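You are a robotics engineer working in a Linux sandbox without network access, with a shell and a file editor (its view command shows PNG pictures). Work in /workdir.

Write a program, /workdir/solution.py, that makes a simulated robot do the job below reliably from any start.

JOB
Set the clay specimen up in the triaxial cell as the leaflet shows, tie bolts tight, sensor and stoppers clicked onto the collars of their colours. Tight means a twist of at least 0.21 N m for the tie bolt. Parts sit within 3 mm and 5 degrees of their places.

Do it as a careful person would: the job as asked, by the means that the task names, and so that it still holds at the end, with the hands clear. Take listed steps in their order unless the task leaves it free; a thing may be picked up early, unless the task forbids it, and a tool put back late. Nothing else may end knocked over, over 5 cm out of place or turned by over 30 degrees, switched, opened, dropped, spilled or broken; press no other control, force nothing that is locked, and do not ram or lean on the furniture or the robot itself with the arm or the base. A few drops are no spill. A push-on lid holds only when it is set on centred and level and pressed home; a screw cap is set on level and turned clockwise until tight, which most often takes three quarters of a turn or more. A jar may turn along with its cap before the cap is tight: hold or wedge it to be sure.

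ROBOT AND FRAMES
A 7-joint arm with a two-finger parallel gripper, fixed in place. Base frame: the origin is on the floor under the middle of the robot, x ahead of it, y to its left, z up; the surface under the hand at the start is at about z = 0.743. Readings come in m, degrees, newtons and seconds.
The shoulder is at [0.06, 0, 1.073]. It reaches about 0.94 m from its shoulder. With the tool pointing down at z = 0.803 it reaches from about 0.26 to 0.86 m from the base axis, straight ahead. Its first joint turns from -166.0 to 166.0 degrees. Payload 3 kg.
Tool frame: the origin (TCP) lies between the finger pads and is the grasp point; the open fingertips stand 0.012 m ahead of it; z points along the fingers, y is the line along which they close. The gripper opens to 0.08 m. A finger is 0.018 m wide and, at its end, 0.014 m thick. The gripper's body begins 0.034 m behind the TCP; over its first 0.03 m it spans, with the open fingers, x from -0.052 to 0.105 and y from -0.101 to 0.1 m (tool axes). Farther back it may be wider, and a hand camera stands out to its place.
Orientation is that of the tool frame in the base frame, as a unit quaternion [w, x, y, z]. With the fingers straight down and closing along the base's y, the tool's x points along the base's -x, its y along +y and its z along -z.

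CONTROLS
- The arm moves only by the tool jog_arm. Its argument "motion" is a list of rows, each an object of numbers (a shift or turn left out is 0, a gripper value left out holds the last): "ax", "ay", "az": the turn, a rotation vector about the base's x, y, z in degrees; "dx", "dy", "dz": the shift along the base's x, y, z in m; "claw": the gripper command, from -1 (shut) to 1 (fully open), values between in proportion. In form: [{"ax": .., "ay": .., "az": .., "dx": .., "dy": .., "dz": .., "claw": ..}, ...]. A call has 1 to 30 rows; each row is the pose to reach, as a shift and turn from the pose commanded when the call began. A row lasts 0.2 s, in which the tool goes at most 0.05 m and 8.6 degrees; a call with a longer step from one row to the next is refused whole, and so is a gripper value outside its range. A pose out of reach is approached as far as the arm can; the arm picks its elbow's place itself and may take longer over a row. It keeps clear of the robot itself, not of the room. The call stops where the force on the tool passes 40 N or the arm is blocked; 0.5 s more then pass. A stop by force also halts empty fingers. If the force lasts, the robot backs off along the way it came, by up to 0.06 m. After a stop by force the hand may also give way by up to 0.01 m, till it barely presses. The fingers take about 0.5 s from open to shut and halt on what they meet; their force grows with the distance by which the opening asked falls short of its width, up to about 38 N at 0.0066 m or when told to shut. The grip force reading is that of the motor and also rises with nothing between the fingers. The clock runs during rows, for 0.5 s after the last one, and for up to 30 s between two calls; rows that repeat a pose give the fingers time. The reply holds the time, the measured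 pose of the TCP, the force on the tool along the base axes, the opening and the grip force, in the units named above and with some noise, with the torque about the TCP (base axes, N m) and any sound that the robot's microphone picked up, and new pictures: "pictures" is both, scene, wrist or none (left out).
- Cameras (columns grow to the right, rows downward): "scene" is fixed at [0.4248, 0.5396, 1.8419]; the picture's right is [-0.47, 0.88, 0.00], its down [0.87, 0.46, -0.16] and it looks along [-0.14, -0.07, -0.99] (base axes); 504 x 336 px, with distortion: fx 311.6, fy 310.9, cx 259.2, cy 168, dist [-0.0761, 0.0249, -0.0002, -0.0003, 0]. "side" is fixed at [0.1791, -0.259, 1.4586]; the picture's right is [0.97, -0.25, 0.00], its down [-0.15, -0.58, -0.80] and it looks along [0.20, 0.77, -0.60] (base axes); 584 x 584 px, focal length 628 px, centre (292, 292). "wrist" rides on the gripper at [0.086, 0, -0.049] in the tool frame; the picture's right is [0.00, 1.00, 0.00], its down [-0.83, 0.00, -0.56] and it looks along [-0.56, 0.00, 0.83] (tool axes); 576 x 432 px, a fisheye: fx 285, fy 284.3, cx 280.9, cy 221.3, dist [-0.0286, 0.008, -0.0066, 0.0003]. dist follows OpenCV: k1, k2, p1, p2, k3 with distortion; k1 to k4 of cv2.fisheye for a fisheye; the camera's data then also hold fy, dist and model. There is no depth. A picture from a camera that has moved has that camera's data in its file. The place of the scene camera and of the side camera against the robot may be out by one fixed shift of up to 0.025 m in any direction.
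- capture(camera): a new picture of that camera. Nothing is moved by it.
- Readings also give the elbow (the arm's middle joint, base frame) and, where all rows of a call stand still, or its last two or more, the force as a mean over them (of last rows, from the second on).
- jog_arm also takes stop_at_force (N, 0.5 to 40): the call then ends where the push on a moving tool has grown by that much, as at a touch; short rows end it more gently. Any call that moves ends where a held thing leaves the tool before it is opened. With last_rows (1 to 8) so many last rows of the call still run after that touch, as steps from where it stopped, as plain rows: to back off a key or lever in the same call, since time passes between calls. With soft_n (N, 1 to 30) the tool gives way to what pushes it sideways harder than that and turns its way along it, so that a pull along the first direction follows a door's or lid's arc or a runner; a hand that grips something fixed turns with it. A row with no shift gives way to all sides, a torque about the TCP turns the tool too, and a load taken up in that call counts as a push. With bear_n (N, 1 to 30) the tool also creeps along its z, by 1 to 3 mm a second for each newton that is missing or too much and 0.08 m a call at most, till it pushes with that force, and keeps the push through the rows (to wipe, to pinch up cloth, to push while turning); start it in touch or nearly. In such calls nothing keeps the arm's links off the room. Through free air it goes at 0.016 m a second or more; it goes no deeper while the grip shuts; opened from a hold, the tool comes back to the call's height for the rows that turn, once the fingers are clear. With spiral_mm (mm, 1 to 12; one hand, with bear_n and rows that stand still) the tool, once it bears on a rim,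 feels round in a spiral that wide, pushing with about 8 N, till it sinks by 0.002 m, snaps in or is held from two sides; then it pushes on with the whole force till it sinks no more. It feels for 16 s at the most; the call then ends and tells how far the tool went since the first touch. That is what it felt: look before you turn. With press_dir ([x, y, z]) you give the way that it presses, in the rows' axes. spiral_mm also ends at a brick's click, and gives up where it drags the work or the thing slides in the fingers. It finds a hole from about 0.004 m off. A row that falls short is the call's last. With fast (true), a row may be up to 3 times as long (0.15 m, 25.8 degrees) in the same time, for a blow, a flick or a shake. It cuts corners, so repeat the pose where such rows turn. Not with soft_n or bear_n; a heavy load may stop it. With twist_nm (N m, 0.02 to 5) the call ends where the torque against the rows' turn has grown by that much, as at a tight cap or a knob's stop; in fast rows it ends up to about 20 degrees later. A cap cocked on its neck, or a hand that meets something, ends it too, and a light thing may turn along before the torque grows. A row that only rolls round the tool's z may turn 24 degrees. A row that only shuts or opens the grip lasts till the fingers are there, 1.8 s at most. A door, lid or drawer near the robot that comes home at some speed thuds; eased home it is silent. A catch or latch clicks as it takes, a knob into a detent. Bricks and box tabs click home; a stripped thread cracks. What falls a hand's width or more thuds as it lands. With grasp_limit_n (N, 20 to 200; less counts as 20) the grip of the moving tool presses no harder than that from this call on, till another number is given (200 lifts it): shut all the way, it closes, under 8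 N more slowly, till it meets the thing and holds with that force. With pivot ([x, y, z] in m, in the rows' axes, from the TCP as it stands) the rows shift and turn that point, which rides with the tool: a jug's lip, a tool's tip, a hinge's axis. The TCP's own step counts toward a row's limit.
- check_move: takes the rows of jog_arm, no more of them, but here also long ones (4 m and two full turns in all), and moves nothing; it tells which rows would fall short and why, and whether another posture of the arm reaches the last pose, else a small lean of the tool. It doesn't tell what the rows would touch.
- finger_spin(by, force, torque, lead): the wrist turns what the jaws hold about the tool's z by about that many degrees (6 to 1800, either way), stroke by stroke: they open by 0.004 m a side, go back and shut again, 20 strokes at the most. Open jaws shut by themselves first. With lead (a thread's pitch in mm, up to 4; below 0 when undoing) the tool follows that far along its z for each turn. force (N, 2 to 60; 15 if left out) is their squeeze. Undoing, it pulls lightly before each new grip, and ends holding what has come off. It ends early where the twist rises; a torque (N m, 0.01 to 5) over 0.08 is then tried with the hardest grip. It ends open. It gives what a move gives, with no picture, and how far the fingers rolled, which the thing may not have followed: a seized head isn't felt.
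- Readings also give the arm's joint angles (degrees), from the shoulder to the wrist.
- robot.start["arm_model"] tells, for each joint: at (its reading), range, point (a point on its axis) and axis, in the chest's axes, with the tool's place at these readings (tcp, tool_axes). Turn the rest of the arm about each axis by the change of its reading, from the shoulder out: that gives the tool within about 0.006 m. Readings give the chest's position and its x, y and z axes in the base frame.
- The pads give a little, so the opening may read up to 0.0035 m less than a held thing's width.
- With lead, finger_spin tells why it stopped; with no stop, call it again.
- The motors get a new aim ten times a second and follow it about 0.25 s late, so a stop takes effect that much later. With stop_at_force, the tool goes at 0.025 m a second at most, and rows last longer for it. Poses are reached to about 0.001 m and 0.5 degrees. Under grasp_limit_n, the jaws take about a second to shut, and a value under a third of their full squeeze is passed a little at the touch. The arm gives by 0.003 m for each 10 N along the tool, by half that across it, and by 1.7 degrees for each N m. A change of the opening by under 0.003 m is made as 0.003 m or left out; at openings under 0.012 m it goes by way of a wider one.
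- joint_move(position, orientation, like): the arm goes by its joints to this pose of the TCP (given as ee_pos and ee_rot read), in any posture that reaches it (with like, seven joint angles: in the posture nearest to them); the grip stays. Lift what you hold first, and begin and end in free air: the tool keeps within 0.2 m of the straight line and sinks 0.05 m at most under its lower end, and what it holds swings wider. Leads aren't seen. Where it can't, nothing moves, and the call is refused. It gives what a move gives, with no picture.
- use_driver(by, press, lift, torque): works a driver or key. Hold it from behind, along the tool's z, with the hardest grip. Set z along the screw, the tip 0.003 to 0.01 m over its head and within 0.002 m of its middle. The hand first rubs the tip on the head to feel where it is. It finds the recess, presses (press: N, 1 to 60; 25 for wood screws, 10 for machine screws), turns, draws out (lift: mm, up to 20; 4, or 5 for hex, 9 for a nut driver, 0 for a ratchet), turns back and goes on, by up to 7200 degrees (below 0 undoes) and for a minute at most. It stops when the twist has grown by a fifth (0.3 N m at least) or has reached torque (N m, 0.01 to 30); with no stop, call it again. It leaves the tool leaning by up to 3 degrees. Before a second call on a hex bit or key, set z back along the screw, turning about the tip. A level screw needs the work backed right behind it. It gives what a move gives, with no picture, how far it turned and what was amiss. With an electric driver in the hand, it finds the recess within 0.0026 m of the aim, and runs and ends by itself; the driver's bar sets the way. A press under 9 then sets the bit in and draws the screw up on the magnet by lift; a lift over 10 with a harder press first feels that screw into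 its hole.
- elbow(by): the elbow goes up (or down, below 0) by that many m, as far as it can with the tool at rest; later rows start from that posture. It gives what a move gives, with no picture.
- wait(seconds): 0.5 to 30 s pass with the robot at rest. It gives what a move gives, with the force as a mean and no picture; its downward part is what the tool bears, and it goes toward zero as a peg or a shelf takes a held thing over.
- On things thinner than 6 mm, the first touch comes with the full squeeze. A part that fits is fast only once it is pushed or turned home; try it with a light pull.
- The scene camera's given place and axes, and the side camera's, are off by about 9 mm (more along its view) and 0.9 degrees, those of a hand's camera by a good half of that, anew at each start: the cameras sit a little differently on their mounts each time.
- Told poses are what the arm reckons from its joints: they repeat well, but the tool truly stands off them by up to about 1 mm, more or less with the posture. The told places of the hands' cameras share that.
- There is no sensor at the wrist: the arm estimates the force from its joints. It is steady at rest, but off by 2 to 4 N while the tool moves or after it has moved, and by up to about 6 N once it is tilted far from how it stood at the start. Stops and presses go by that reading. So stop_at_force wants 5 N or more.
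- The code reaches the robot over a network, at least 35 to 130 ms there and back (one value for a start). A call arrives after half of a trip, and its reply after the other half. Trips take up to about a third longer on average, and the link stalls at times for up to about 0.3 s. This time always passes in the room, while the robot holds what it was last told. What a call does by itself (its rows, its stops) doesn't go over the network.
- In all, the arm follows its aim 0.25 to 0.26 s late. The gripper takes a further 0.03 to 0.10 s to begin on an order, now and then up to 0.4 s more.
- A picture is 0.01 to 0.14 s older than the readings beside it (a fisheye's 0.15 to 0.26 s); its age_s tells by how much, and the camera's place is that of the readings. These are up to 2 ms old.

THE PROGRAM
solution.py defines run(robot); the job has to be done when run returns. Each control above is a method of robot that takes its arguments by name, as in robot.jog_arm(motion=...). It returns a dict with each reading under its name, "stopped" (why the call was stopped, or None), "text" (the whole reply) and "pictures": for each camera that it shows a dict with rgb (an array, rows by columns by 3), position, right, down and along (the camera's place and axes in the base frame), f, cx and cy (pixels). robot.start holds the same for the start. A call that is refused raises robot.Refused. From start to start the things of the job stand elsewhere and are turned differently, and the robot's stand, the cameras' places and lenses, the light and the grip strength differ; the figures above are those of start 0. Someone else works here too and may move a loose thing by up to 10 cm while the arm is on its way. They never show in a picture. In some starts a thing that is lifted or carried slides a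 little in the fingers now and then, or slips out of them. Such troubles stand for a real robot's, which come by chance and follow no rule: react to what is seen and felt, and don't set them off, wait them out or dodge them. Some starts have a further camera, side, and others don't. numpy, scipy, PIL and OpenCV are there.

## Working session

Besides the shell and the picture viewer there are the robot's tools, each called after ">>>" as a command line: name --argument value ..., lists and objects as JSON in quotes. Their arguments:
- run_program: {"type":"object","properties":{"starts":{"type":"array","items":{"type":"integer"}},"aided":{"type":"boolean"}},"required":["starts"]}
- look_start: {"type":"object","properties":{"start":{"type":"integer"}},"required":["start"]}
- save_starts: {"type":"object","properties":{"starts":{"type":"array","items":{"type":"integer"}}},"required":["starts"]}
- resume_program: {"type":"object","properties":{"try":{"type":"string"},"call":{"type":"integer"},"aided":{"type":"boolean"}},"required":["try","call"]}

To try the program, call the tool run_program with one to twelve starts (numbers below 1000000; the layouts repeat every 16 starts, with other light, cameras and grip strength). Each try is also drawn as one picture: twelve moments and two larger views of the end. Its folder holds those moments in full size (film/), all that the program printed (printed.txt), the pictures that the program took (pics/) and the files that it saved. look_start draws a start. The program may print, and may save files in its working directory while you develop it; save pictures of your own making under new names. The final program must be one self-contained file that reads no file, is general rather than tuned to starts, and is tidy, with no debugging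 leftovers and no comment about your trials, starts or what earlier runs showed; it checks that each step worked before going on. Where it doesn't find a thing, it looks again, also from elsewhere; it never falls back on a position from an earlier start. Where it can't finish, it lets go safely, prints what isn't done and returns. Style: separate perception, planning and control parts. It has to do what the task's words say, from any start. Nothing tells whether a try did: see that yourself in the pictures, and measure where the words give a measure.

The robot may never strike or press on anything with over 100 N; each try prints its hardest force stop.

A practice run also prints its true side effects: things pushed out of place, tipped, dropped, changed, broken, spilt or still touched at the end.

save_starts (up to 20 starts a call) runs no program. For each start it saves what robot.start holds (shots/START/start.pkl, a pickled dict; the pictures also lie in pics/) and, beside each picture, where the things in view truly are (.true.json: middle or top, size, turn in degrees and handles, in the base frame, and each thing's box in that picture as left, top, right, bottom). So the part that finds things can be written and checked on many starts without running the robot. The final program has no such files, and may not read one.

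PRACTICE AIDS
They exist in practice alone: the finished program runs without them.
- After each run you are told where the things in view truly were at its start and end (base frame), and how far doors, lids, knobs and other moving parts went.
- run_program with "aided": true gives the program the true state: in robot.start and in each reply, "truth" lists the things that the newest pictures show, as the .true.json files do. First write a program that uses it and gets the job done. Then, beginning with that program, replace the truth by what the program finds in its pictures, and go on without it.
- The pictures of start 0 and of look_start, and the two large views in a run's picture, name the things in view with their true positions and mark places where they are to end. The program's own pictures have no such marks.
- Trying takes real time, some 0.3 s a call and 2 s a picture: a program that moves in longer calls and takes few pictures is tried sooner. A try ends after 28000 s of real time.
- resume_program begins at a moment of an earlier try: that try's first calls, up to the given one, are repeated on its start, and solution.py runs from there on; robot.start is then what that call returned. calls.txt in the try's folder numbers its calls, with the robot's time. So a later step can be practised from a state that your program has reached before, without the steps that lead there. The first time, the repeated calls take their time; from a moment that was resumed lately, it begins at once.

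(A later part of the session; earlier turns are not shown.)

```bash
cd /workdir && cat src/d_view.py src/e_fit.py; cat /tmp/u1.py /tmp/u2.py
```

```text
# ======================================================================================
# Perception
# ======================================================================================

FAINT_EDGE = 0.04  # a relative change of colour per pixel that the grain can make too
OPPONENTS = np.array([[0.58, 0.58, 0.58], [1.2, -1.2, 0], [0.7, 0.7, -1.4]], np.float32).T  # hue counts more


def sample(image, pixels):
    """Bilinear samples of an image at any array of pixels; zero outside of it."""
    flat = np.asarray(pixels, np.float32).reshape(-1, 2)
    width = 1024
    padded = np.vstack([flat, np.zeros((width - len(flat) % width, 2), np.float32)])
    values = cv2.remap(image, padded.reshape(-1, width, 2), None, cv2.INTER_LINEAR)
    return values.reshape((-1,) + image.shape[2:])[:len(flat)].reshape(pixels.shape[:-1] + image.shape[2:])


def ramp(value, low, high):
    return np.clip((value - low) / (high - low), 0, 1)


def edge_directions(rgb):
    """For each pixel the doubled angle of its edge as a vector, near zero where no edge is."""
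    image = np.log(cv2.GaussianBlur(rgb, (0, 0), 0.6) + 20) @ OPPONENTS
    gx, gy = (cv2.Sobel(image, cv2.CV_32F, *order, scale=1 / 8) for order in ((1, 0), (0, 1)))
    xx, yy, xy = (cv2.GaussianBlur(g.sum(2), (0, 0), 1.0) for g in (gx * gx, gy * gy, gx * gy))
    return np.dstack([xx - yy, 2 * xy]) / (xx + yy + 2 * np.median(xx + yy))[..., None]


def doubled(normals):
    """Directions in a picture with their angles doubled, so that opposite ones are alike."""
    x, y = normals[..., 0], normals[..., 1]
    return np.stack([x * x - y * y, 2 * x * y], -1)


def colour_maps(rgb, valid):
    """For each colour of the parts, how much each pixel looks like it (0 to 1)."""
    usual = np.median(rgb[valid > 0], axis=0)
    r, g, b = np.moveaxis(np.log(rgb + 4) - 0.5 * np.log(usual / usual.mean()), 2, 0)
    light = rgb.mean(2) / usual.mean()
    maps = {
        "blue": ramp(b - r, 0.25, 0.6) * ramp(b - g, 0.05, 0.2),
        "red": ramp(r - g, 0.45, 0.65) * ramp(g - b, 0.6, 0.4),
        "clay": ramp(r - g, 0.1, 0.22) * ramp(r - g, 0.65, 0.52) * ramp(g - b, -0.06, 0.04) * ramp(light, 1.05, 0.85),
        "brass": np.maximum(ramp(g - b, 0.25, 0.42) * ramp(r - g, -0.05, 0.1), ramp(light, 1.4, 1.7)),
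        "black": ramp(light, 0.85, 0.65) * ramp(np.abs(r - b + 0.04), 0.35, 0.2),
        "glint": ramp(cv2.dilate(cv2.morphologyEx(light, cv2.MORPH_TOPHAT, np.ones((7, 7))), None), 0.25, 0.5),
    }
    return {name: (value * valid).astype(np.float32) for name, value in maps.items()}


def is_hidden(points, eye, things):
    """Which points have one of the things, given as (shape, pose), between them and the eye."""
    hidden = np.zeros(len(points), bool)
    rays = unit(points - eye)
    for shape, T in things:
        near = np.linalg.norm(np.cross(rays, apply(T, shape.middle) - eye), axis=1) < shape.radius + MM
        if near.any() and not shape.clear:
            back = inverse(T)
            hidden[near] |= shape.hides(apply(back, points[near]), apply(back, eye), MM)
    return hidden


class View:
    """A picture with its camera. `cover` lists what hides a share of it, as (shape, pose)."""

    def __init__(self, picture):
        axes = np.array([picture["right"], picture["down"], picture["along"]], float).T
        self.told = pose(picture["position"], Rotation.from_matrix(axes).as_matrix())
        self.pose = self.told
        self.focal = np.array([picture["f"], picture.get("fy", picture["f"])])
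        self.centre = np.array([picture["cx"], picture["cy"]])
        self.lens = np.array(picture.get("dist", np.zeros(5)), float)
        self.fisheye = picture.get("model") == "fisheye"
        self.tool, self.cover = None, []
        rgb = np.asarray(picture["rgb"], np.float32)
        self.rgb = cv2.GaussianBlur(rgb, (0, 0), 0.7)
        self.valid = self.lit_area(rgb)
        self.edges = edge_directions(self.rgb) * self.valid[..., None]
        self.colours = colour_maps(self.rgb, self.valid)

    def lit_area(self, rgb):
        """1 where the lens draws the room, 0 in the black corners and at the border."""
        labels, _ = ndimage.label(cv2.blur(rgb.max(2), (5, 5)) < 12)
        corners = labels[[0, 0, -1, -1], [0, -1, 0, -1]]
        lit = ~np.isin(labels, corners[corners > 0])
        return ndimage.binary_erosion(lit, iterations=8).astype(np.float32)

    @property
    def eye(self):
        return self.pose[:3, 3]

    def carried_to(self, tool, hidden_by):
        """The view as if the tool had stood elsewhere, with all that hides things moved along."""
        view, move = copy.copy(self), tool @ inverse(self.tool)
        view.tool, view.pose = tool, move @ self.pose
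        view.cover = [(shape, move @ T) for shape, T in self.cover + hidden_by]
        return view

    def pixels(self, local):
        """Pixels of points given in the camera's axes."""
        x, y, z, k = local[..., 0], local[..., 1], local[..., 2], self.lens
        r = np.hypot(x, y) + 1e-9
        if self.fisheye:
            angle = np.minimum(np.arctan2(r, z), 1.5)
            t = angle * angle
            scale = angle * (1 + t * (k[0] + t * (k[1] + t * (k[2] + t * k[3])))) / r
        else:
            z = np.maximum(z, 0.4 * r)
            t = (r / z) ** 2
            scale = (1 + t * (k[0] + t * (k[1] + t * k[4]))) / z
        return local[..., :2] * scale[..., None] * self.focal + self.centre

    def project(self, points):
        return self.pixels(apply(inverse(self.pose), points))

    def shows(self, points, hidden_by=()):
        """Which points lie in the picture with nothing in front of them."""
        inside = sample(self.valid, self.project(points)) > 0.99
        return inside & ~is_hidden(points, self.eye, list(self.cover) + list(hidden_by))

    def pixel_size(self, point):
        return float(np.linalg.norm(point - self.eye) / self.focal[0])

    def normals(self, points, tangents):
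        """The pixels of edge points, and the directions across the edge there."""
        pixels = self.project(points)
        along = unit(self.project(points + 1e-4 * tangents) - pixels)
        return pixels, np.stack([along[..., 1], -along[..., 0]], -1)

    def nearest_edges(self, pixels, normals, reach):
        """How far along each normal the likeliest edge lies, and its weight from 0 to 1."""
        steps = np.arange(-np.ceil(2 * reach) - 1.5, np.ceil(2 * reach) + 1.6, 0.5)
        along = np.stack([-normals[:, 1], normals[:, 0]], -1)
        across = pixels[:, None] + steps[:, None] * normals[:, None]
        profile = np.mean([sample(self.rgb, across + t * along[:, None]) for t in (-1.5, 0, 1.5)], axis=0)
        slope = np.linalg.norm((profile[:, 2:] - profile[:, :-2]) @ OPPONENTS, axis=2)
        slope /= profile.mean((1, 2))[:, None] + 20
        before, here, after = slope[:, :-2], slope[:, 1:-1], slope[:, 2:]
        merit = ((here >= before) & (here > after)) * np.sqrt(here) * here ** 2 / (here ** 2 + FAINT_EDGE ** 2)
        merit *= np.exp(-0.5 * (steps[2:-2] / reach) ** 2)
        best = np.arange(len(pixels)), merit.argmax(1)
        curve = np.minimum(before[best] - 2 * here[best] + after[best], -1e-9)
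        offsets = steps[2:-2][best[1]] + np.clip(0.25 * (before[best] - after[best]) / curve, -0.5, 0.5)
        return offsets, (merit[best] > 0) * here[best] ** 2 / (here[best] ** 2 + FAINT_EDGE ** 2)


class EdgeMatch:
    """A shape's outline in one view, tied to the edges found near it."""

    def __init__(self, view, shape, T, reach, hidden_by=()):
        spacing = 2.5 * view.pixel_size(T[:3, 3])
        points, tangents = shape.outline(apply(inverse(T), view.eye), spacing)
        seen = view.shows(apply(T, points), hidden_by) | (shape is OPEN_PADS)
        self.view, self.points = view, points[seen]
        pixels, self.normals = view.normals(apply(T, self.points), tangents[seen] @ T[:3, :3].T)
        self.offsets, self.weights = view.nearest_edges(pixels, self.normals, reach)
        self.found = pixels + self.offsets[:, None] * self.normals

    def errors(self, T):
        return ((self.view.project(apply(T, self.points)) - self.found) * self.normals).sum(1)


def robust_solve(errors, values, weights, slack, scale):
    """Gauss-Newton steps on pixel errors, outliers set aside; slack bounds each value loosely."""
    base = errors(values)
    J = np.array([errors(values + 0.02 * e) - base for e in np.eye(len(values))]).T / 0.02
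    prior = np.diag(1 / np.square(slack))
    step = np.zeros(len(values))
    for _ in range(4):
        w = weights / (1 + ((base + J @ step) / scale) ** 2) ** 2
        step = -np.linalg.solve(J.T @ (J * w[:, None]) + prior, J.T @ (w * base) + prior @ values)
    return values + step


def nudged(T, values, about=None):
    """T shifted by values[:3] (mm) and turned by values[3:] about a point (its origin)."""
    about = T[:3, 3] if about is None else about
    R = turn(*values[3:6])
    return pose(about + values[:3] * MM - R @ about, R) @ T


FIXED = 1e-4
ON_BENCH = (20, 20, FIXED, FIXED, FIXED, 10)  # slack of a fit: shifts in mm, then turns
LEANING = (5, 5, FIXED, 2, 2, FIXED)
ANY_WAY = (5, 5, 5, 3, 3, 10)
TUMBLED = (10, 10, 10, 15, 15, 15)
NO_MATCH = (0.0, None)  # as (score, pose)


def fit(shape, T, views, slack=ON_BENCH, reaches=(3, 2, 1.5, 1, 1), hidden_by=(), axes=None):
    """The pose near T at which the outline lies on the pictures' edges.

    The slack is given along the axes of the pose `axes`, and the shape turns about its origin.
    """
    axes = pose(T[:3, 3]) if axes is None else axes
    local = inverse(axes) @ T
    values = np.zeros(6)
    for reach in reaches:
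        matches = [EdgeMatch(view, shape, axes @ nudged(local, values), reach, hidden_by) for view in views]

        def errors(trial):
            moved = axes @ nudged(local, trial)
            return np.concatenate([match.errors(moved) for match in matches])

        weights = np.concatenate([match.weights for match in matches])
        values = robust_solve(errors, values, weights, slack, reach)
    return axes @ nudged(local, values)


def colour_scores(shape, T, shifts, view):
    """How well the shape's colours show, for each shift of it."""
    scores = [sample(view.colours[solid.colour], view.project(apply(T, solid.core()) + shifts[:, None])).mean(1)
              for solid in shape.solids if solid.colour]
    return np.mean(scores, axis=0) if scores else np.ones(len(shifts))


def edge_support(shape, T, shifts, view, hidden_by, spacing):
    """How long a stretch of the outline has edges under it, for each shift, and how long a stretch is in view."""
    points, tangents = shape.outline(apply(inverse(T), view.eye), spacing)
    points, tangents = apply(T, points), tangents @ T[:3, :3].T
    seen = view.shows(points, hidden_by)
    if seen.sum() <= 0.25 * len(seen) and seen.sum() * spacing < 80 * view.pixel_size(T[:3, 3]):
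        return np.zeros(len(shifts)), 0.0
    points, tangents = points[seen], tangents[seen]
    weights = 1 - (unit(points - view.eye) * tangents).sum(1) ** 2  # foreshortened edges count less
    found = sample(view.edges, view.project(points + shifts[:, None]))
    return np.tensordot(found, weights[:, None] * doubled(view.normals(points, tangents)[1])), weights.sum()


def match_scores(shape, T, shifts, views, hidden_by=(), spacing=4.0):
    """How well the pictures bear out the shape at T (0 to 1), for each shift of it."""
    edge, colour, total = np.zeros(len(shifts)), np.zeros(len(shifts)), 1e-9
    for view in views:
        found, shown = edge_support(shape, T, shifts, view, hidden_by, spacing * view.pixel_size(T[:3, 3]))
        if shown:
            edge, colour, total = edge + found, colour + shown * colour_scores(shape, T, shifts, view), total + shown
    return edge / total * (0.3 + 0.7 * ramp(colour / total, 0.05, 0.5))


def match_score(shape, T, views, hidden_by=()):
    return float(match_scores(shape, T, np.zeros((1, 3)), views, hidden_by, spacing=2.5)[0])


def steps_about_zero(reach, step):
    return np.arange(-round(reach / step), round(reach / step) + 1) * step


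def square_of_shifts(reach, step):
    return grid(steps_about_zero(reach, step), steps_about_zero(reach, step), [0.0])


def best_of(results):
    return max(results, key=lambda result: result[0], default=NO_MATCH)


def best_match(shape, poses, shifts, views, hidden_by=()):
    """The best of the poses under all the shifts, as (score, pose)."""
    results = []
    for T in poses:
        scores = match_scores(shape, T, shifts, views, hidden_by)
        results.append((float(scores.max()), shifted(T, shifts[scores.argmax()])))
    return best_of(results)


def find_base(view, bench):
    """The cell base in one picture: a blue ring round a steel middle, as (score, pose)."""
    places = grid(np.arange(-1.0, 1.0, 0.006), np.arange(-1.0, 1.0, 0.006), [bench + 30 * MM])
    places = places[(np.linalg.norm(places[:, :2], axis=1) < 1.0) & view.shows(places)]
    spokes = np.array([direction(angle) for angle in range(0, 360, 30)])
    ring, middle = (sample(view.colours["blue"], view.project(places[:, None] + radius * spokes)).mean(1)
                    for radius in (50 * MM, 30 * MM))
    merit, results = ring - middle, []
    for _ in range(3):
        centre = places[merit.argmax()]
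        merit[np.linalg.norm(places - centre, axis=1) < 0.05] = -1
        poses = [pose(centre - 30 * MM * UP, turn(z=yaw)) for yaw in range(0, 360, 3)]
        _, T = best_match(BASE, poses, square_of_shifts(0.009, 0.003), [view])
        T = fit(BASE, T, [view], slack=(20, 20, 5, FIXED, FIXED, 10))
        results.append((match_score(BASE, T, [view]), T))
    return best_of(results)


def calibrate(views, base, correction, mount, afresh):
    """How the hand's camera truly sits, and the base's pose, from views of the base and the open fingers."""
    values = np.r_[np.zeros(6), correction[:3, 3] / MM, turn_vector(correction[:3, :3])]
    slack = (30, 30, 30, FIXED, FIXED, 10, 8, 8, 15, 1, 1, 1)

    def adopt(trial):
        change = pose(trial[6:9] * MM, turn(*trial[9:]))
        for view in views:
            view.pose = view.told @ change
        return change, nudged(base, trial)

    def solve(on_base, on_pads, scale):
        def errors(trial):
            moved = adopt(trial)[1]
            return np.concatenate([match.errors(moved) for match in on_base]
                                  + [match.errors(match.view.told @ inverse(mount)) for match in on_pads])

        weights = np.concatenate([match.weights for match in on_base] + [0.3 * match.weights for match in on_pads])
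        return robust_solve(errors, values, weights, slack, scale)

    if afresh:  # the camera may be too far out for the views to agree, so each is first matched by itself
        scores, poses = zip(*(find_moved(BASE, base, [view], 0.03, 4) for view in views))
        ties = [EdgeMatch(view, BASE, T, 2) for view, score, T in zip(views, scores, poses)
                if score > max(scores) - 0.25]
        for scale in (30, 10, 3):
            values = solve(ties, [], scale)
    for reach in (10, 8, 6) * afresh + (4, 3, 2, 1.5, 1, 1):
        T = adopt(values)[1]
        values = solve([EdgeMatch(view, BASE, T, min(reach, 3)) for view in views],
                       [EdgeMatch(view, OPEN_PADS, view.told @ inverse(mount), reach) for view in views], reach)
    return adopt(values)


def best_views(views, point, count):
    """The views that show the point from nearest by."""
    showing = [view for view in views if view.shows(point[None])[0]]
    return sorted(showing, key=lambda view: view.pixel_size(point))[:count]


def share_shown(shape, T, view, hidden_by):
    points, _ = shape.outline(apply(inverse(T), view.eye), 3 * MM)
    return view.shows(apply(T, points), hidden_by).sum() / max(len(points), 1)


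def weighed_score(shape, T, views, hidden_by):
    """The match score, lowered where the views show little of the shape."""
    evidence = sum(share_shown(shape, T, view, hidden_by) for view in views)
    return match_score(shape, T, views, hidden_by) * min(evidence / 2, 1.0)


def candidates(shape, rests, places, views, hidden_by=(), count=4, slack=ON_BENCH):
    """The likeliest poses of a shape that rests at one of the places, as (score, pose), best first.

    A rest is a pose over a place, with the shape's coloured body above that place.
    """
    coloured = [solid for solid in shape.solids if solid.colour]
    if coloured:
        cores = [apply(rest, coloured[0].core()) for rest in rests]
        probes = np.unique(np.round([core.mean(0) + 0.7 * (core[0] - core.mean(0)) for core in cores], 2), axis=0)
        shown = [sample(view.colours[coloured[0].colour], view.project(places[:, None] + probes[:8])).mean(1)
                 for view in views]
        places = places[np.sort(shown, axis=0)[-min(2, len(views))] > 0.4]
    tiles = np.unique(np.floor(places[:, :2] / 0.06), axis=0, return_inverse=True)[1].ravel()
    rough = []
    for tile in np.unique(tiles):
        here = places[tiles == tile]
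        centre = here.mean(0)
        near = best_views(views, centre + 0.03 * UP, 4)
        rough.append(best_match(shape, [shifted(rest, centre) for rest in rests], here - centre, near, hidden_by))
    results, tried = [], []
    for _, T in sorted(rough, key=lambda result: -result[0]):
        place = T[:3, 3] - next(rest for rest in rests if np.allclose(rest[:3, :3], T[:3, :3]))[:3, 3]
        if len(results) < count and all(np.linalg.norm(place - other) > 0.02 for other in tried):
            tried.append(place)
            near = best_views(views, place + 0.03 * UP, 6) or views
            _, T = best_match(shape, [shifted(rest, place) for rest in rests], square_of_shifts(0.006, 0.0015),
                              near, hidden_by)
            T = fit(shape, T, near, slack, hidden_by=hidden_by, axes=pose(place))
            results.append((weighed_score(shape, T, near, hidden_by), T))
    return sorted(results, key=lambda result: -result[0])


def all_ways(step, most_tilt):
    """Rotations that point the z axis every way."""
    return [turn(z=yaw) @ turn(y=lean) for lean in np.linspace(0, most_tilt, int(most_tilt / step) + 1)
            for yaw in np.arange(0, 360, step / (np.sin(np.radians(lean)) + 1e-6))]


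def along_edges(start, length, views):
    """The rotation whose z axis runs along the most edges on its way to a point."""
    ways = np.array(all_ways(2, 180))
    points = start - np.linspace(0.2, 1, 24)[:, None] * length * ways[:, None, :, 2]
    support = 0.0
    for view in views:
        pixels, normals = view.normals(points, ways[:, None, :, 2])
        support += np.sqrt(ramp((sample(cv2.blur(view.edges, (7, 7)), pixels) * doubled(normals)).sum(2).mean(1), 0, 1))
    return ways[support.argmax()]


def find_tumbled(shape, body, middles, views, hidden_by):
    """The likeliest poses, at any tilt, of a shape whose body has its middle at one of those, as (score, pose)."""
    from_middle, side, results = pose(-body.middle * UP), steps_about_zero(6 * MM, 1.5 * MM), []
    ways = [pose(rotation=R) @ from_middle for R in all_ways(np.clip(np.degrees(5 * MM / body.radius), 9, 18), 90)]
    for _, T in candidates(body, ways, middles, views, count=6, slack=TUMBLED):
        middle = apply(T, body.middle * UP)
        turns = [T[:3, :3] @ turn(x=flip) @ turn(z=yaw)
                 for flip in (0, 180) for yaw in range(0, 120, 5 if shape is HEAD else 120)]
        poses = [pose(middle, R) @ from_middle for R in turns + [along_edges(middle, body.middle[2], views)]]
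        _, T = best_match(shape, poses, grid(side, side, side), views, hidden_by)
        T = fit(shape, T, views, TUMBLED, (4, 3, 2, 1.5, 1, 1), hidden_by, pose(middle))
        results.append((weighed_score(shape, T, views, hidden_by), T))
    return results


def find_moved(shape, before, views, reach=0.12, angle=40):
    """A large thing that has been shifted and turned by up to so much, as (score, pose)."""
    poses = [before @ pose(rotation=turn(z=yaw)) for yaw in steps_about_zero(angle, 2)]
    _, T = best_match(shape, poses, square_of_shifts(reach, 0.003), best_views(views, before[:3, 3], 2) or views)
    T = fit(shape, T, views, reaches=(5, 3, 2, 1.5, 1))
    return match_score(shape, T, views), T


def find_leaflet(views, base):
    """The leaflet on its stand behind the base, as (score, pose). Its panels' borders look much like its sides."""
    poses = [base @ pose((0, 0.15, 0), turn(z=yaw)) for yaw in np.arange(-12, 13, 1.5)]
    _, T = best_match(LEAFLET, poses, square_of_shifts(0.25, 0.005), best_views(views, poses[0][:3, 3], 3))
    T = fit(LEAFLET, T, views, reaches=(5, 3, 2, 1.5, 1))
    fits = [fit(LEAFLET, T @ pose((panels * PANEL, 0, 0)), views, reaches=(5, 3, 2, 1.5, 1)) for panels in range(-3, 4)]
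    return best_of((match_score(LEAFLET, T, views), T) for T in fits)


def find_holder(places, views, hidden_by):
    """The parts holder, from the bolts that stand in it, as (score, pose)."""
    results = []
    for _, bolt in candidates(BOLT, [pose(10 * MM * UP)], places, views, hidden_by, slack=LEANING):
        foot = bolt[:3, 3]
        poses = [pose(foot, turn(z=yaw)) @ pose(-MM * np.array(place))
                 for yaw in range(0, 360, 2) for place in HOLDER_BOLTS]
        near = best_views(views, foot, 3) or views
        _, T = best_match(HOLDER, poses, square_of_shifts(0.002, 0.002), near, hidden_by)
        T = fit(HOLDER, T, views, hidden_by=hidden_by)
        results.append((match_score(HOLDER, T, near, hidden_by), T))
    return best_of(results)


exec(open('/tmp/u0.py').read())
S,V,fs,mk=unaided('035_start95',60)
print(S.base.pose[:3,3],S.leaflet.pose[:3,3])
V+=[mk(f) for f in fs[8:]]
T=pose((0.301,0.815,S.bench))
print([(v.name,round(float(share_shown(WALL,T,v,S.known())),1),round(match_score(WALL,T,[v],S.known()),2)) for v in V if share_shown(WALL,T,v,S.known())>0.3])
pl=S.places(S.base.pose[:3,3],SPREAD)
for sc,C in candidates(WALL,[np.eye(4)],pl,V[:8],S.known()): print(round(sc,3),C[:3,3])
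print(weighed_score(WALL,T,best_views(V[:8],T[:3,3]+.03*UP,6),S.known()))
ims=[np.ascontiguousarray(v.raw[::-1,::-1]) for v in V[:8] if share_shown(WALL,T,v,S.known())>0.3][:6]
sheet(ims,3,'a')
exec(open('/tmp/u0.py').read())
W={0:(.208,.68),1:(.784,.209),2:(.46,.64),3:(.265,.731),4:(.311,.785),5:(.117,.748),6:(.925,.019),7:(.395,.682),8:(.233,.684),9:(.246,.691),10:(.808,.135),11:(.381,.687),12:(.016,.57),13:(.539,.507),14:(.207,.847),15:(.301,.815)}
def edges(rgb,s,s2=1.0):
    image = np.log(cv2.GaussianBlur(rgb, (0, 0), s) + 20) @ OPPONENTS
    gx, gy = (cv2.Sobel(image, cv2.CV_32F, *order, scale=1 / 8) for order in ((1, 0), (0, 1)))
    xx, yy, xy = (cv2.GaussianBlur(g.sum(2), (0, 0), s2) for g in (gx * gx, gy * gy, gx * gy))
    return np.dstack([xx - yy, 2 * xy]) / (xx + yy + 2 * np.median(xx + yy))[..., None],np.median(xx+yy)**.5
R=sorted(os.path.basename(d) for d in glob.glob('/workdir/runs/03[45]_*'))
for run in R[int(sys.argv[1])::2]:
    S,V,fs,mk=unaided(run,9); st=int(run.split('start')[1]); T=pose((*W[st%16],S.bench))
    pl=S.places(S.base.pose[:3,3],SPREAD); o=[]
    for s in (0.6,1.2,1.8):
        for v in V: e,g=edges(v.rgb,s); v.edges=e*v.valid[...,None]
        if s==0.6: o.append('grain %.4f'%g)
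        C=[(sc*(1 if S.has_room(S.kinds['wall'][0],c) else .7),c) for sc,c in candidates(WALL,[np.eye(4)],pl,V,S.known())]
        o.append('%.2f/%.2f'%(max([sc for sc,c in C if distance(c,T)<.005],default=0),max([sc for sc,c in C if distance(c,T)>.005],default=0)))
    print(st,*o,flush=True)
```

```bash
cd /workdir && cat src/i_job.py
```

```text
# ======================================================================================
# The job
# ======================================================================================

# Where the survey looks, in the cell base's frame: x, y, and the hand's yaw and pitch.
SURVEY = [(0, -0.03, 90, -22), (0, -0.05, 190, -3), (-0.2, -0.05, 160, -5), (-0.4, -0.03, 90, -15),
          (-0.2, -0.03, 90, -15), (0.2, -0.03, 90, -15), (0.4, -0.03, 90, -15), (0.15, -0.05, 20, -5)]
TIGHT_ENOUGH = 0.25  # N m
TORQUES = (0.1, TIGHT_ENOUGH, 0.38)  # the tie bolts are drawn up in rounds, so that the head stays level
TOUCH = 7  # N
FIRM_PUSH = 32  # N
MOST_TRIES = 8


class Job:
    """The leaflet's steps, each checked before the next."""

    def __init__(self, robot):
        self.arm = Arm(robot)
        self.scene = Scene(self.arm.tool, robot.start["pictures"]["wrist"])
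        self.planner = Planner(robot.start, self.scene)
        self.torques = dict.fromkeys(self.scene.kinds["bolts"], 0.0)
        self.in_doubt = False  # whether something has happened that may have upset the cell

    # ---- moving

    def room(self, gap=None):
        return self.planner.room(gap or self.arm.gap, self.scene.held, self.scene.grip)

    def check(self, arrived=True):
        """Makes sure that the last move ran through, and that the load is still there."""
        scene, part = self.scene, self.scene.held
        if part and not fills(part, scene.grip, self.arm.gap):
            scene.release(self.arm.tool @ scene.grip)
            scene.lose(part)
            raise Failure(f"the {part.name} slipped out of the fingers")
        if not arrived:
            raise Failure(f"the arm was stopped: {self.arm.stopped}")

    def back_off(self):
        """Takes the hand into free air."""
        start = self.arm.stance
        end = self.planner.way_out(start, self.room())
        if end is not start:
            self.check(self.arm.line(end.tool if end else raised(start.tool, 0.06), 0.06))

    def swing(self, joints):
        """Goes to a posture by the joints or, where the robot refuses that, feels its way along the same path."""
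        start, tool_pose = self.arm.stance.joints, self.planner.arm.tool_pose
        try:
            return self.arm.swing(tool_pose(joints), joints)
        except Failure:
            path = np.linspace(start, joints, int(np.abs(joints - start).max() / 10) + 2)[1:]
            return all(self.arm.line(tool_pose(posture), stop_at_force=10) for posture in path)

    def travel(self, stance, gap=None):
        """Goes to the stance, or to where the straight way to it begins."""
        self.back_off()
        if gap is not None and abs(gap - self.arm.gap) > 2 * MM:
            self.arm.set_gap(gap)
            self.back_off()
        room = self.room()
        end = self.planner.way_out(stance, room)
        if end is None:
            raise Failure("the hand has no way in")
        for joints in self.planner.route(self.arm.stance, end, room):
            self.check(self.swing(joints))

    # ---- looking

    def view(self):
        return self.scene.view(self.arm.picture(), self.arm.tool, self.arm.gap)

    def look(self):
        view = self.view()
        self.check()
        if self.scene.held:
            self.scene.measure_grip(view)
        return view

    def look_at(self, point, yaws, pitch, away, hidden_by=()):
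        """Views of the point with the hand turned to each of the yaws, as far as the arm can."""
        gap, views = None if self.scene.held else WIDE_OPEN, []
        for yaw in yaws:
            stance = self.planner.viewpoint(point, yaw, pitch, away, self.room(gap), hidden_by)
            if stance:
                self.travel(stance, gap)
                views.append(self.look())
        return views

    def give_up_on(self, things):
        """Backs off from things that are not where they were taken to be."""
        self.back_off()
        for thing in things:
            self.scene.lose(thing)
        raise Failure(f"the {things[0].name} had left its place")

    def watch(self, views):
        """Makes sure that nothing in view has been moved."""
        for view in views:
            gone = self.scene.missing(view)
            if gone:
                self.give_up_on(gone)

    def sight_base(self):
        """The base's rough pose from the fixed camera, with the arm turned aside if it is in the way."""
        found, joints = [], self.arm.stance.joints
        for swing in (0, -35, 35):
            if swing:
                aside = joints + swing * np.eye(7)[0]
                self.travel(Stance(self.planner.arm.tool_pose(aside), aside))
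            found.append(find_base(View(self.arm.picture("scene")), self.scene.bench))
            if found[-1][0] > self.scene.base.sure:
                break
        return at_height(max(found, key=lambda result: result[0])[1], self.scene.bench)

    def survey(self):
        """Views of the whole bench, from which the large things on it are found."""
        scene, views = self.scene, []
        base = scene.base.last_seen if scene.base.pose is None else scene.base.pose
        rough = self.sight_base() if base is None else base
        for x, y, yaw, pitch in SURVEY:
            views += self.look_at(apply(rough, (x, y, 0)), [heading(rough[:3, 0]) + yaw], pitch, 0.42)
        if views and base is None:
            scene.calibrate(views)
        if views and scene.base.pose is not None:
            scene.find_furnishings(views)
        if scene.lost and not (views and scene.lost[0] in scene.parts):
            raise Failure(f"the {scene.lost[0].name} was not found")
        return views

    def views_round(self, thing, views):
        """Close views of a lost thing's last place: some of the given ones, or new ones that are added to those."""
        point = np.r_[apply(thing.last_seen, thing.shape.middle)[:2], self.scene.bench + 0.02]
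        others = [(shape, T) for shape, T in self.scene.known() if shape.gap_to(apply(inverse(T), [point])) > 0.01]
        near = [view for view in best_views(views, point, 4)
                if view.pixel_size(point) < 1.2 * MM and view.shows(point[None], others)]
        if len(near) < 3:
            near = self.look_at(point, self.planner.arm.bearing(point) + np.array([90, 30, -30, -90]), -5, 0.25, others)
            views += near
        return near

    def look_closer(self, views, radius, need=1.0):
        """Looks for each lost thing round its last place, the large things first."""
        scene = self.scene
        for thing in scene.lost:
            if thing.last_seen is not None and (thing not in scene.parts or scene.lost[0] in scene.parts):
                near = self.views_round(thing, views)
                if near:
                    scene.search(thing, near, radius, need if thing in scene.parts else 1.0)

    def find_lost(self):
        """Looks for what is lost, near by at first and then everywhere; each find gets a second look."""
        scene, views = self.scene, []
        parts = [thing for thing in scene.lost if thing in scene.parts]
        self.look_closer(views, 0.2, CLEAR)
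        for part in parts:
            if part.pose is not None and flat_distance(part.pose, part.last_seen) > 0.1:
                scene.lose(part)
                self.look_closer([], 0.04, CLEAR)
        if scene.lost:
            views += self.survey()
        for _ in range(2):
            scene.guess(views)
            self.look_closer(views, 0.02)
        if scene.lost:
            raise Failure(f"the {scene.lost[0].name} was not found")

    def look_at_base(self, point, turns, away, hidden_by=()):
        views = self.look_at(point, heading(self.scene.base.pose[:3, 1]) + np.array(turns), 0, away, hidden_by)
        if not views:
            raise Failure("the camera gets no view of the cell")
        return views

    def study_base(self):
        """Measures the base from near by, and reads its collars."""
        point = apply(self.scene.base.pose, (0, -0.01, 0.03))
        views = self.look_at_base(point, (0, 100), 0.38) + self.look_at_base(point, (60, 0, -60), 0.2)
        self.watch(views)
        if not self.scene.calibrate(views):
            raise Failure("the cell base could not be measured")
        self.scene.read_collars(views)

    def inspect(self, part):
        """Looks from two sides whether a part sits on its seat."""
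        views = self.look_at_base(held_point(part, part.pose), (-45, 45), 0.18)
        self.scene.follow_base(views, 0.5 * MM)
        self.scene.check_seat(part, views)
        return part.seated

    def check_cell(self):
        """Inspects the parts that rest loosely on the cell, from the top down to one that still sits right."""
        if self.scene.held:
            self.put_down()
        for part in reversed(self.scene.before(self.scene.kinds["plugs"][0])):
            if part.seated and (part.shape is BOLT or self.inspect(part)):
                break
        self.in_doubt = False

    # ---- handling

    def reach_for(self, part, grasp, views):
        """Brings the open fingers round a part, measuring it on the way."""
        for reach in (6 * MM, 2 * MM):
            views = views + [self.look()]
            if not self.scene.confirm(part, views, views[-1:], reach):
                self.give_up_on([part])
            self.watch(views[-1:])
            self.check(self.arm.line(self.planner.grasp_pose(part, grasp), stop_at_force=10))

    def pick(self, part, stance, grasp, views):
        note("pick", part.name, None, grasp, stance.joints.round())
        grip = inverse(stance.tool) @ part.pose
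        lift = self.scene.lift(part, part.carrier) * (part.pose[:3, 2] if part.carrier else UP)
        self.travel(stance, span(part, grip) + PLAY)
        self.reach_for(part, grasp, views)
        self.arm.shut(part.squeeze)
        note("gap", part.name, None, self.arm.gap, self.arm.reply["gripper_force"])
        if not fills(part, grip, self.arm.gap):
            self.arm.set_gap(span(part, grip) + PLAY)
            self.give_up_on([part])
        self.scene.take(part, self.view(), self.arm.gap)
        self.check(self.arm.line(shifted(self.arm.tool, lift), 0.04))

    def fetch(self, due):
        """Takes the part that is due, or one that has to make room, after a look at all round it."""
        plan = self.planner.next_pick(due)
        if plan is None:
            self.scene.lose(due)
            raise Failure(f"the hand has no room at the {due.name}")
        part, stance, grasp = plan
        point, others = held_point(part, part.pose), self.scene.known(part)
        self.watch(self.look_at(point, [grasp.yaw], 0, 0.26, others))
        sides = (-90, 90) if part.shape in (BOLT, PISTON, BALL) else ()  # too slim for one view to tell their distance
        self.pick(part, stance, grasp, self.look_at(point, grasp.yaw + np.array(sides), 0, 0.14, others))

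    def let_go(self, place, carrier=None):
        self.arm.set_gap(span(self.scene.held, self.scene.grip) + PLAY)
        self.scene.release(place, carrier)

    def aim(self, place):
        """The tool's pose that brings the held part to a place."""
        return place @ inverse(self.scene.grip)

    def hover(self, stance, place, rise):
        """Brings the held part over its place; tells whether it still sits in the fingers as was planned."""
        planned = raised(stance.tool, rise)
        self.travel(Stance(planned, self.planner.arm.follow(planned, stance.joints)))
        for height in (rise + 3 * MM, rise - 3 * MM):
            self.watch([self.look()])
            goal = self.aim(raised(place, height))
            if flat_distance(goal, planned) > 9 * MM or angle_between(goal[:3, 2], planned[:3, 2]) > 5:
                note("slid", self.scene.held.name, None, flat_distance(goal, planned), angle_between(goal[:3, 2], planned[:3, 2]))
                return False
            self.check(self.arm.line(goal, 0.05))
        self.look()
        return True

    @contextlib.contextmanager
    def or_lift_out(self):
        """If what is done within fails, the hand goes back up to where it stands now."""
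        height = self.arm.tool[2, 3] + 3 * MM
        try:
            yield
        except Failure:
            self.arm.line(at_height(self.arm.tool, height + self.arm.give), 0.04)
            raise

    def height_over(self, place):
        return self.arm.tool[2, 3] - self.aim(place)[2, 3]

    def touch_down(self, place):
        """Brings the held part over a place, and down to it or till it touches."""
        arm, goal = self.arm, self.aim(place)
        arm.line(at_height(goal, arm.tool[2, 3]))
        if distance(goal, arm.tool) < 0.06 or arm.line(raised(goal, 15 * MM), 0.02, stop_at_force=TOUCH):
            arm.line(raised(goal, -MM), 0.008, stop_at_force=TOUCH)
        self.check()
        note("down", self.scene.held.name, None, ((arm.tool[:3, 3] - goal[:3, 3]) / MM).round(1), bool(arm.stopped), arm.reply["ft_force"])

    def feel_in(self, places, lip, lift=5 * MM, spiral=False):
        """Lowers the held part to one place after another till it sinks in; gives that place."""
        for place in places:
            self.touch_down(place)
            if self.height_over(place) > lip:
                self.look()  # it may only have slid down in the fingers
            if spiral and self.height_over(place) > lip:
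                self.arm.spiral()
            if self.height_over(place) <= lip:
                return place
            self.check(self.arm.line(raised(self.arm.tool, lift), 0.04))
            self.look()
        raise Failure(f"the {self.scene.held.name} did not go down")

    def lower(self, place, lip, spiral=False):
        self.feel_in([place] + [shifted(place, aside) for aside in sidesteps(self.arm.tool)], lip, spiral=spiral)

    def lower_bolt(self, place, lip):
        """Feels the held bolt's tip into the head's lug, and through that into the base's."""
        asides, knob = sidesteps(self.arm.tool), held_point(self.scene.held, place)
        swung = [turned_about(place, knob, aligning(UP, knob - place[:3, 3] - 2 * aside)) for aside in asides]
        entry = self.feel_in([raised(trial, LUG_TO_LUG) for trial in swung], 5 * MM)
        self.feel_in([shifted(entry, aside - LUG_TO_LUG * UP) for aside in asides], lip, LUG_TO_LUG)

    def press(self, place):
        """Pushes the held part on through a tight fit; each push makes up for the arm's give."""
        for _ in range(6):
            if (height := self.height_over(place)) > 0.4 * MM:
                self.arm.line(raised(self.arm.tool, -height - 0.5 * MM), 0.012, stop_at_force=FIRM_PUSH)
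                note("press", self.scene.held.name, None, (self.height_over(place) / MM).round(1), self.arm.reply["ft_force"])

    def click(self):
        """Pushes the held plug onto its nipple till it is heard to snap on."""
        for _ in range(8):
            if not self.arm.heard_click and self.arm.push < FIRM_PUSH:
                self.arm.line(raised(self.arm.tool, -3 * MM), 0.008, stop_at_force=FIRM_PUSH)
                note("click", self.scene.held.name, None, self.arm.tool[2, 3] / MM, self.arm.reply["ft_force"], self.arm.reply.get("heard"))
        if not self.arm.heard_click:
            raise Failure(f"the {self.scene.held.name} did not click on")
        self.arm.line(raised(self.arm.tool, self.arm.give))

    def put_down(self):
        """Puts the held part back in the holder, or on a free spot of the bench."""
        scene, part = self.scene, self.scene.held
        for _ in range(3):
            nesting = self.planner.nesting(part, scene.grip)
            plan, carrier = (nesting, scene.holder) if nesting else (self.planner.parking(part, scene.grip), None)
            note("park", part.name, None, plan and plan[1][:3, 3].round(3), plan and plan[0].joints.round())
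            if plan and self.hover(*plan, scene.lift(part, carrier)):
                with self.or_lift_out():
                    self.lower(plan[1], 5 * MM)
                self.let_go(plan[1], carrier)
                if is_lying(part.pose):  # it may roll a little
                    self.back_off()
                    scene.lose(part)
                return
        raise Failure(f"there is no place to put the {part.name} down")

    # ---- the steps

    def set_in(self, part):
        """Brings a part to its seat, or first to a place where it is better to take."""
        if self.scene.held is None:
            self.fetch(part)
        self.look()
        plan = self.scene.held is part and self.planner.seating(part, self.scene.grip)
        note("set", part.name, None, plan and plan[0].joints.round())
        if not plan:
            self.put_down()
        elif self.hover(*plan, part.rise * MM):
            self.seat(part, plan[1])

    def seat(self, part, place):
        with self.or_lift_out():
            if part.shape is BOLT:
                self.lower_bolt(place, part.lip * MM)
            elif part in self.scene.kinds["plugs"]:
                self.lower(place, part.lip * MM, spiral=True)
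                self.click()
            else:
                self.lower(place, part.lip * MM)
            if part.shape is PISTON:
                self.press(place)
        self.let_go(place, self.scene.base)
        if not self.inspect(part):
            raise Failure(f"the {part.name} does not sit right")
        self.in_doubt = part is self.scene.parts[-1]

    def tighten(self, bolt, torque):
        """Screws a tie bolt down till it takes the torque."""
        plan = self.planner.screwing(bolt)
        self.travel(plan, bolt.width * MM + PLAY)
        self.scene.gauge_bolt(bolt, self.look())
        drag = 0.0  # of a bolt that binds on its way down
        for _ in range(8):
            R = aligning(self.arm.tool[:3, 2], plan.tool[:3, 2]) @ self.arm.tool[:3, :3]
            goal = pose(held_point(bolt, bolt.pose) - bolt.depth * MM * R[:, 2], R)
            self.check(self.arm.line(goal, stop_at_force=10))
            taken = self.arm.screw(min(torque + drag, TORQUES[-1]), 60 if self.torques[bolt] else 20)
            self.arm.set_gap(bolt.width * MM + PLAY)
            note("spin", bolt.name, None, taken, torque)
            down = self.scene.gauge_bolt(bolt, self.look()) > THREAD - 1.8 * MM
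            if down and (taken or self.torques[bolt] >= TIGHT_ENOUGH):
                self.torques[bolt] = torque
                return
            drag += 0.05 * taken
        raise Failure(f"the {bolt.name} did not come tight")

    def steps_left(self):
        """What remains to be done, in order, as (words, action)."""
        steps = []
        if any(part.seat is None for part in self.scene.parts):
            steps.append(("find the parts", self.study_base))
        if self.in_doubt:
            steps.append(("check the cell", self.check_cell))
        for kind, parts in self.scene.kinds.items():
            steps += [(f"set the {part.name} in", functools.partial(self.set_in, part))
                      for part in parts if not part.seated]
            if kind == "bolts":
                steps += [(f"tighten {bolt.name} to {torque} N m", functools.partial(self.tighten, bolt, torque))
                          for torque in TORQUES for bolt in parts if self.torques[bolt] < torque]
        return steps

    def do(self):
        tries, setbacks = collections.Counter(), collections.Counter()
        while steps := self.steps_left():
            words, action = steps[0]
            if tries[words, len(steps)] == MOST_TRIES:
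                raise Failure(f"{MOST_TRIES} tries to {words} failed")
            self.planner.variety = max(setbacks[words], tries[words, len(steps)] - 2)
            tries[words, len(steps)] += 1
            note("step", words, None, _dump(self))
            try:
                self.find_lost()
                action()
            except Failure as failure:
                setbacks[words] += 1
                self.in_doubt = True
                print(f"Setback while trying to {words}: {failure}.")
                note("setback", words, None, str(failure))

    def empty_hand(self):
        """Puts down what is still held: on a free spot if one is known, or else by touch where it is."""
        if self.scene.held and not self.scene.lost:
            with contextlib.suppress(Failure):
                self.put_down()
        if self.scene.held:
            self.arm.line(at_height(self.arm.tool, self.scene.bench), 0.02, stop_at_force=TOUCH)
            self.let_go(self.arm.tool @ self.scene.grip)

    def stand_clear(self):
        self.back_off()
        if self.scene.base.pose is not None:
            self.look_at_base(self.scene.base.pose[:3, 3], [0], 0.5)


def run(robot):
    job = Job(robot)
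    for stage in (job.do, job.empty_hand, job.stand_clear):
        try:
            stage()
        except Exception as error:  # whatever has gone wrong, the hand must still let go and stand clear
            print(f"Gave up: {error}.")
    left = [words for words, _ in job.steps_left()]
    print(f"Not done: {'; '.join(left)}." if left else "The cell is set up.")
```

```bash
cd /workdir && cat src/c_parts.py src/c_things.py src/h_arm.py
```

```text
# The cell base's frame: origin on the bench under the pedestal, y away from the collars.
LUG_ANGLES = (90, 210, 330)
LUGS = [62 * direction(angle)[:2] for angle in LUG_ANGLES]
COLLARS = [(-50, -101.9), (0, -101.9), (50, -101.9)]

BASE = Shape(
    Block((-79, -124, 0), (79, 81.7, 11)),
    Drum(44.2, 30.3, 33.3, edges="bt"),
    Drum(19, 33.3, 44, edges="t"),
    Block((-69.3, -117.4, 11), (69.3, -86.2, 29), colour="brass"),
    *[Drum(13, 29, 30.3, at, edges="t") for at in COLLARS],
    *[Drum(4.2, 30.3, 46, at, edges="") for at in COLLARS],
    fused=[Drum(54.8, 11, 30, bore=45, colour="blue", edges="ts")]
    + [Drum(12.3, 11, 30, at, edges="ts") for at in LUGS])
DISC = Shape(Drum(18.8, 0.2, 6))
SPECIMEN = Shape(Drum(18.9, 0.2, 75.8, colour="clay"))
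PLATEN = Shape(Drum(18.7, 0.2, 15.8, colour="brass"))
WALL = Shape(Drum(50, 0, 130, bore=44.8, edges="btsi"), clear=True)
HEAD = Shape(
    Drum(16.8, 15.5, 41.8, bore=8.3, edges="ts"),
    fused=[Drum(54.8, 4, 15.2, bore=20, colour="blue")]
    + [Drum(12.3, 4, 15.2, at, bore=6, colour="blue") for at in LUGS])
BOLT = Shape(
    Drum(3.7, 1, 152.6, edges="s"),
    Drum(8.5, 152.6, 160.3, edges="b"),
    Drum(14, 160.3, 174.6, colour="black", edges="bs"),
    Drum(13.3, 174.6, 175.2, edges="t"))
PISTON = Shape(Drum(6, 0, 75.5, edges="bs"), Drum(11.9, 75.5, 89, bore=4.8, edges="btsi"))
BALL = Shape(Sphere(7.9))
DIMPLE = Shape(Drum(4.8, 0, 1.6, edges="t"))  # what the ball rests in, in the ball's frame


def plug(length, colour):
    """A stopper or the sensor: a steel socket, mouth down, under a coloured cap."""
    return Shape(Drum(9.9, 0.2, 15.7, edges="bs"), Drum(10.9, 15.7, length - 2, colour=colour, edges="bs"),
                 Drum(9.1, length - 2, length - 0.2, edges="t"))


# The holder's frame: origin on the bench under its board, y toward the bolts.
HOLDER_DISCS = [(-85.5, -28.5, 22), (-10.5, -28.5, 22)]
HOLDER_BOLTS = [(-60.5, 34.5, 10), (-0.5, 34.5, 10), (59.5, 34.5, 10)]
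HOLDER_BALL = (60, -28.5, 24.5)
HOLDER_PLACES = {DISC: HOLDER_DISCS, BOLT: HOLDER_BOLTS, BALL: [HOLDER_BALL]}
HOLDER = Shape(
    Block((-135, -60, 0), (135, 60, 10)),
    Block((-121, 14, 10), (83.5, 54, 45.3)),
    Drum(5.7, 44, 45.5, (-106, 34), edges="t"),
    Drum(8.5, 10, 27, HOLDER_BALL[:2], edges="s"),
    *[Drum(10, 10, 21.5, place[:2], edges="") for place in HOLDER_DISCS])

# The leaflet's frame: origin on the bench under the middle of its lower edge, y toward its back.
LEAFLET = Shape(Easel((-210, 0, 5), (210, 193, 264), back=149))
PANEL = 84 * MM  # the width of one of its pictures


def fingers(gap):
    """The two fingers in the tool frame."""
    half = gap / MM / 2
    steps = [((-9, 0, -7), (9, 15, 12)), ((-10, 6, -18), (10, 23, -7)), ((-10.5, 7, -34), (10.5, 27, -18))]
    return [Block((x0, y, z0), (x1, y + y1 - y0, z1))
            for (x0, y0, z0), (x1, y1, z1) in steps for y in (half + y0, -half - y1)]


PALM = [Block((-22, -102, -60), (22, 102, -34)), Block((-30, -104, -108), (30, 104, -60))]
WRIST = [
    Block((-52, -30, -110), (-22, 30, -45.5)),
    Block((22, -22, -110), (97, 22, -43)),
    Block((97, -22, -105), (116, 22, -58)),
    Block((-28, -100, -155), (28, 100, -108)),
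    Drum(48, -290, -100)]
OPEN_PADS = Shape(Lines(*[np.array(path) * (1, side, 1) + (0, 0.3, 0) for side in (1, -1) for path in (
    [(8.8, 41, 10.2), (8.8, 49.2, 10.2), (8.8, 49.5, -4.85)],
    [(8.8, 41, -4.85), (8.8, 48.5, -4.85), (-8.8, 48.5, -4.85), (-8.8, 41, -4.85)])]))


@dataclass(eq=False)
class Thing:
    """Something on the bench. Its pose is None while it is not known."""

    name: str
    shape: Shape
    pose: np.ndarray = field(default=None, init=False)
    last_seen: np.ndarray = field(default=None, init=False)  # its pose before it was lost
    carrier: object = field(default=None, init=False)  # the thing that it sits in, if not the bench
    sure = 0.4  # the least match score at which it counts as seen


@dataclass(eq=False)
class Part(Thing):
    """A part of the cell, and how it is handled. Sizes in millimetres, along its own axis."""

    length: float
    width: float  # between the fingers
    hold: float  # where the fingers take it
    seat: tuple  # its place in the cell base's frame
    rise: float = 12  # how far over its seat it is free
    lip: float = 5  # a touch higher over its seat than this means that it has landed on an edge
    depth: float = 3  # how far ahead of the TCP the held point lies
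    rim: float = 0  # how far from the axis it is held
    squeeze: float = 200  # N
    turns: tuple = tuple(range(0, 360, 15))  # the turns about the axis at which it fits
    reversible: bool = False
    rolls: bool = False  # it may lie on its side
    waists: tuple = ()  # other places to take it when it lies, as (where, width), the best balanced first
    sure: float = 0.4
    seated: bool = field(default=False, init=False)


LUG_TO_LUG = 132 * MM  # how far over its seat a tie bolt has its tip in the head's lug
THREAD = 7.4 * MM  # how far it is screwed in from its seat
THREAD_PITCH = 1.25  # mm


def cell_parts():
    """The parts by their kind, in the leaflet's order."""
    def disc(name, height):
        return Part(name, DISC, 6.3, 38, 3.2, (0, 0, height), depth=9.6, reversible=True)

    def push_fit(name, length, colour, hold):
        return Part(name, plug(length, colour), length, 22, hold, None, rise=22, rolls=True, sure=0.35)

    return {
        "stack": [
            disc("lower porous disc", 44),
            Part("clay specimen", SPECIMEN, 76, 38, 60, (0, 0, 50.3), squeeze=20, reversible=True, rolls=True,
                 waists=((38, 38),)),
            disc("upper porous disc", 126.3),
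            Part("top platen", PLATEN, 16, 38, 9, (0, 0, 132.6), depth=6, reversible=True)],
        "wall": [Part("cell wall", WALL, 130, 5, 118, (0, 0, 30), rise=132, lip=2.2, rim=47.4, reversible=True,
                      rolls=True, sure=0.23)],
        "head": [Part("cell head", HEAD, 42, 34, 31, (0, 0, 156), lip=2.6, turns=(0, 120, 240))],
        "bolts": [Part(f"tie bolt {number}", BOLT, 176, 28, 168.5, (*lug, 26), rise=154, lip=2.6, depth=6, rolls=True,
                       waists=((115, 7.4), (135, 7.4), (90, 7.4), (65, 7.4)), sure=0.38)
                  for number, lug in enumerate(LUGS, 1)],
        "piston": [Part("loading piston", PISTON, 89, 24, 82, (0, 0, 148.6), rise=57, lip=47.2, rolls=True,
                        waists=((56, 12), (36, 12)), sure=0.35)],
        "ball": [Part("steel ball", BALL, 16, 16, 8, (0, 0, 236), depth=8, sure=0.33)],
        "plugs": [push_fit("blue stopper", 38, "blue", 27), push_fit("pressure sensor", 52, "black", 34),
                  push_fit("red stopper", 38, "red", 27)],
    }


# ======================================================================================
# Control
# ======================================================================================

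WIDE_OPEN = 0.08
ROW_TIME = 0.2
MOST_ROWS = 30


class Arm:
    """The robot's controls, with its latest readings."""

    def __init__(self, robot):
        self.robot = robot
        self.reply = robot.start

    @property
    def tool(self):
        w, x, y, z = self.reply["ee_rot"]
        return pose(self.reply["ee_pos"], Rotation.from_quat([x, y, z, w]).as_matrix())

    @property
    def stance(self):
        return Stance(self.tool, np.array(self.reply["joint angles"], float))

    @property
    def gap(self):
        return self.reply["finger_gap"]

    @property
    def stopped(self):
        return self.reply["stopped"]

    @property
    def push(self):
        """How hard the tool presses down."""
        return self.reply["ft_force"][2]

    @property
    def give(self):
        """How far that push has bent the arm."""
        return max(self.push, 0.0) * 0.25 * MM

    @property
    def heard_click(self):
        return any(sound in (self.reply.get("heard") or "") for sound in ("snap", "click"))

    def call(self, control, **arguments):
        try:
            self.reply = getattr(self.robot, control)(**arguments)
        except self.robot.Refused as refusal:
            raise Failure(f"{control} was refused: {refusal}") from refusal

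    def line(self, goal, speed=0.12, **options):
        """Goes straight to a pose; tells whether it got there without a stop."""
        way = np.r_[goal[:3, 3] - self.tool[:3, 3], turn_vector(goal[:3, :3] @ self.tool[:3, :3].T)]
        count = 1 + int(max(np.linalg.norm(way[:3]) / (speed * ROW_TIME), np.linalg.norm(way[3:]) / 6))
        for done in range(0, count, MOST_ROWS):
            rows = [dict(zip(("dx", "dy", "dz", "ax", "ay", "az"), (way * (row + 1) / count).tolist()))
                    for row in range(min(MOST_ROWS, count - done))]
            self.call("jog_arm", motion=rows, **options)
            if self.stopped:
                return False
        return True

    def spiral(self):
        """Bears down lightly and feels round till the load sinks in."""
        self.call("jog_arm", motion=[{"dz": 0.0}] * 5, bear_n=9, spiral_mm=6, press_dir=[0, 0, -1])

    def swing(self, tool, joints):
        x, y, z, w = Rotation.from_matrix(tool[:3, :3]).as_quat().tolist()
        self.call("joint_move", position=tool[:3, 3].tolist(), orientation=[w, x, y, z], like=joints.tolist())
        return not self.stopped

    def set_gap(self, gap):
        self.call("jog_arm", motion=[{"claw": float(np.clip(2 * gap / WIDE_OPEN - 1, -1, 1))}] * 4)

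    def shut(self, force):
        self.call("jog_arm", motion=[{"claw": -1.0}] * 4, grasp_limit_n=force)

    def screw(self, torque, squeeze):
        """Turns what lies between the fingers clockwise; tells whether it came to the torque."""
        self.call("finger_spin", by=1800, force=squeeze, torque=torque, lead=THREAD_PITCH)
        return "torque asked" in (self.stopped or "")

    def picture(self, camera="wrist"):
        self.call("jog_arm", motion=[{"dz": 0.0}] * 2, pictures=camera)
        return self.reply["pictures"][camera]
```

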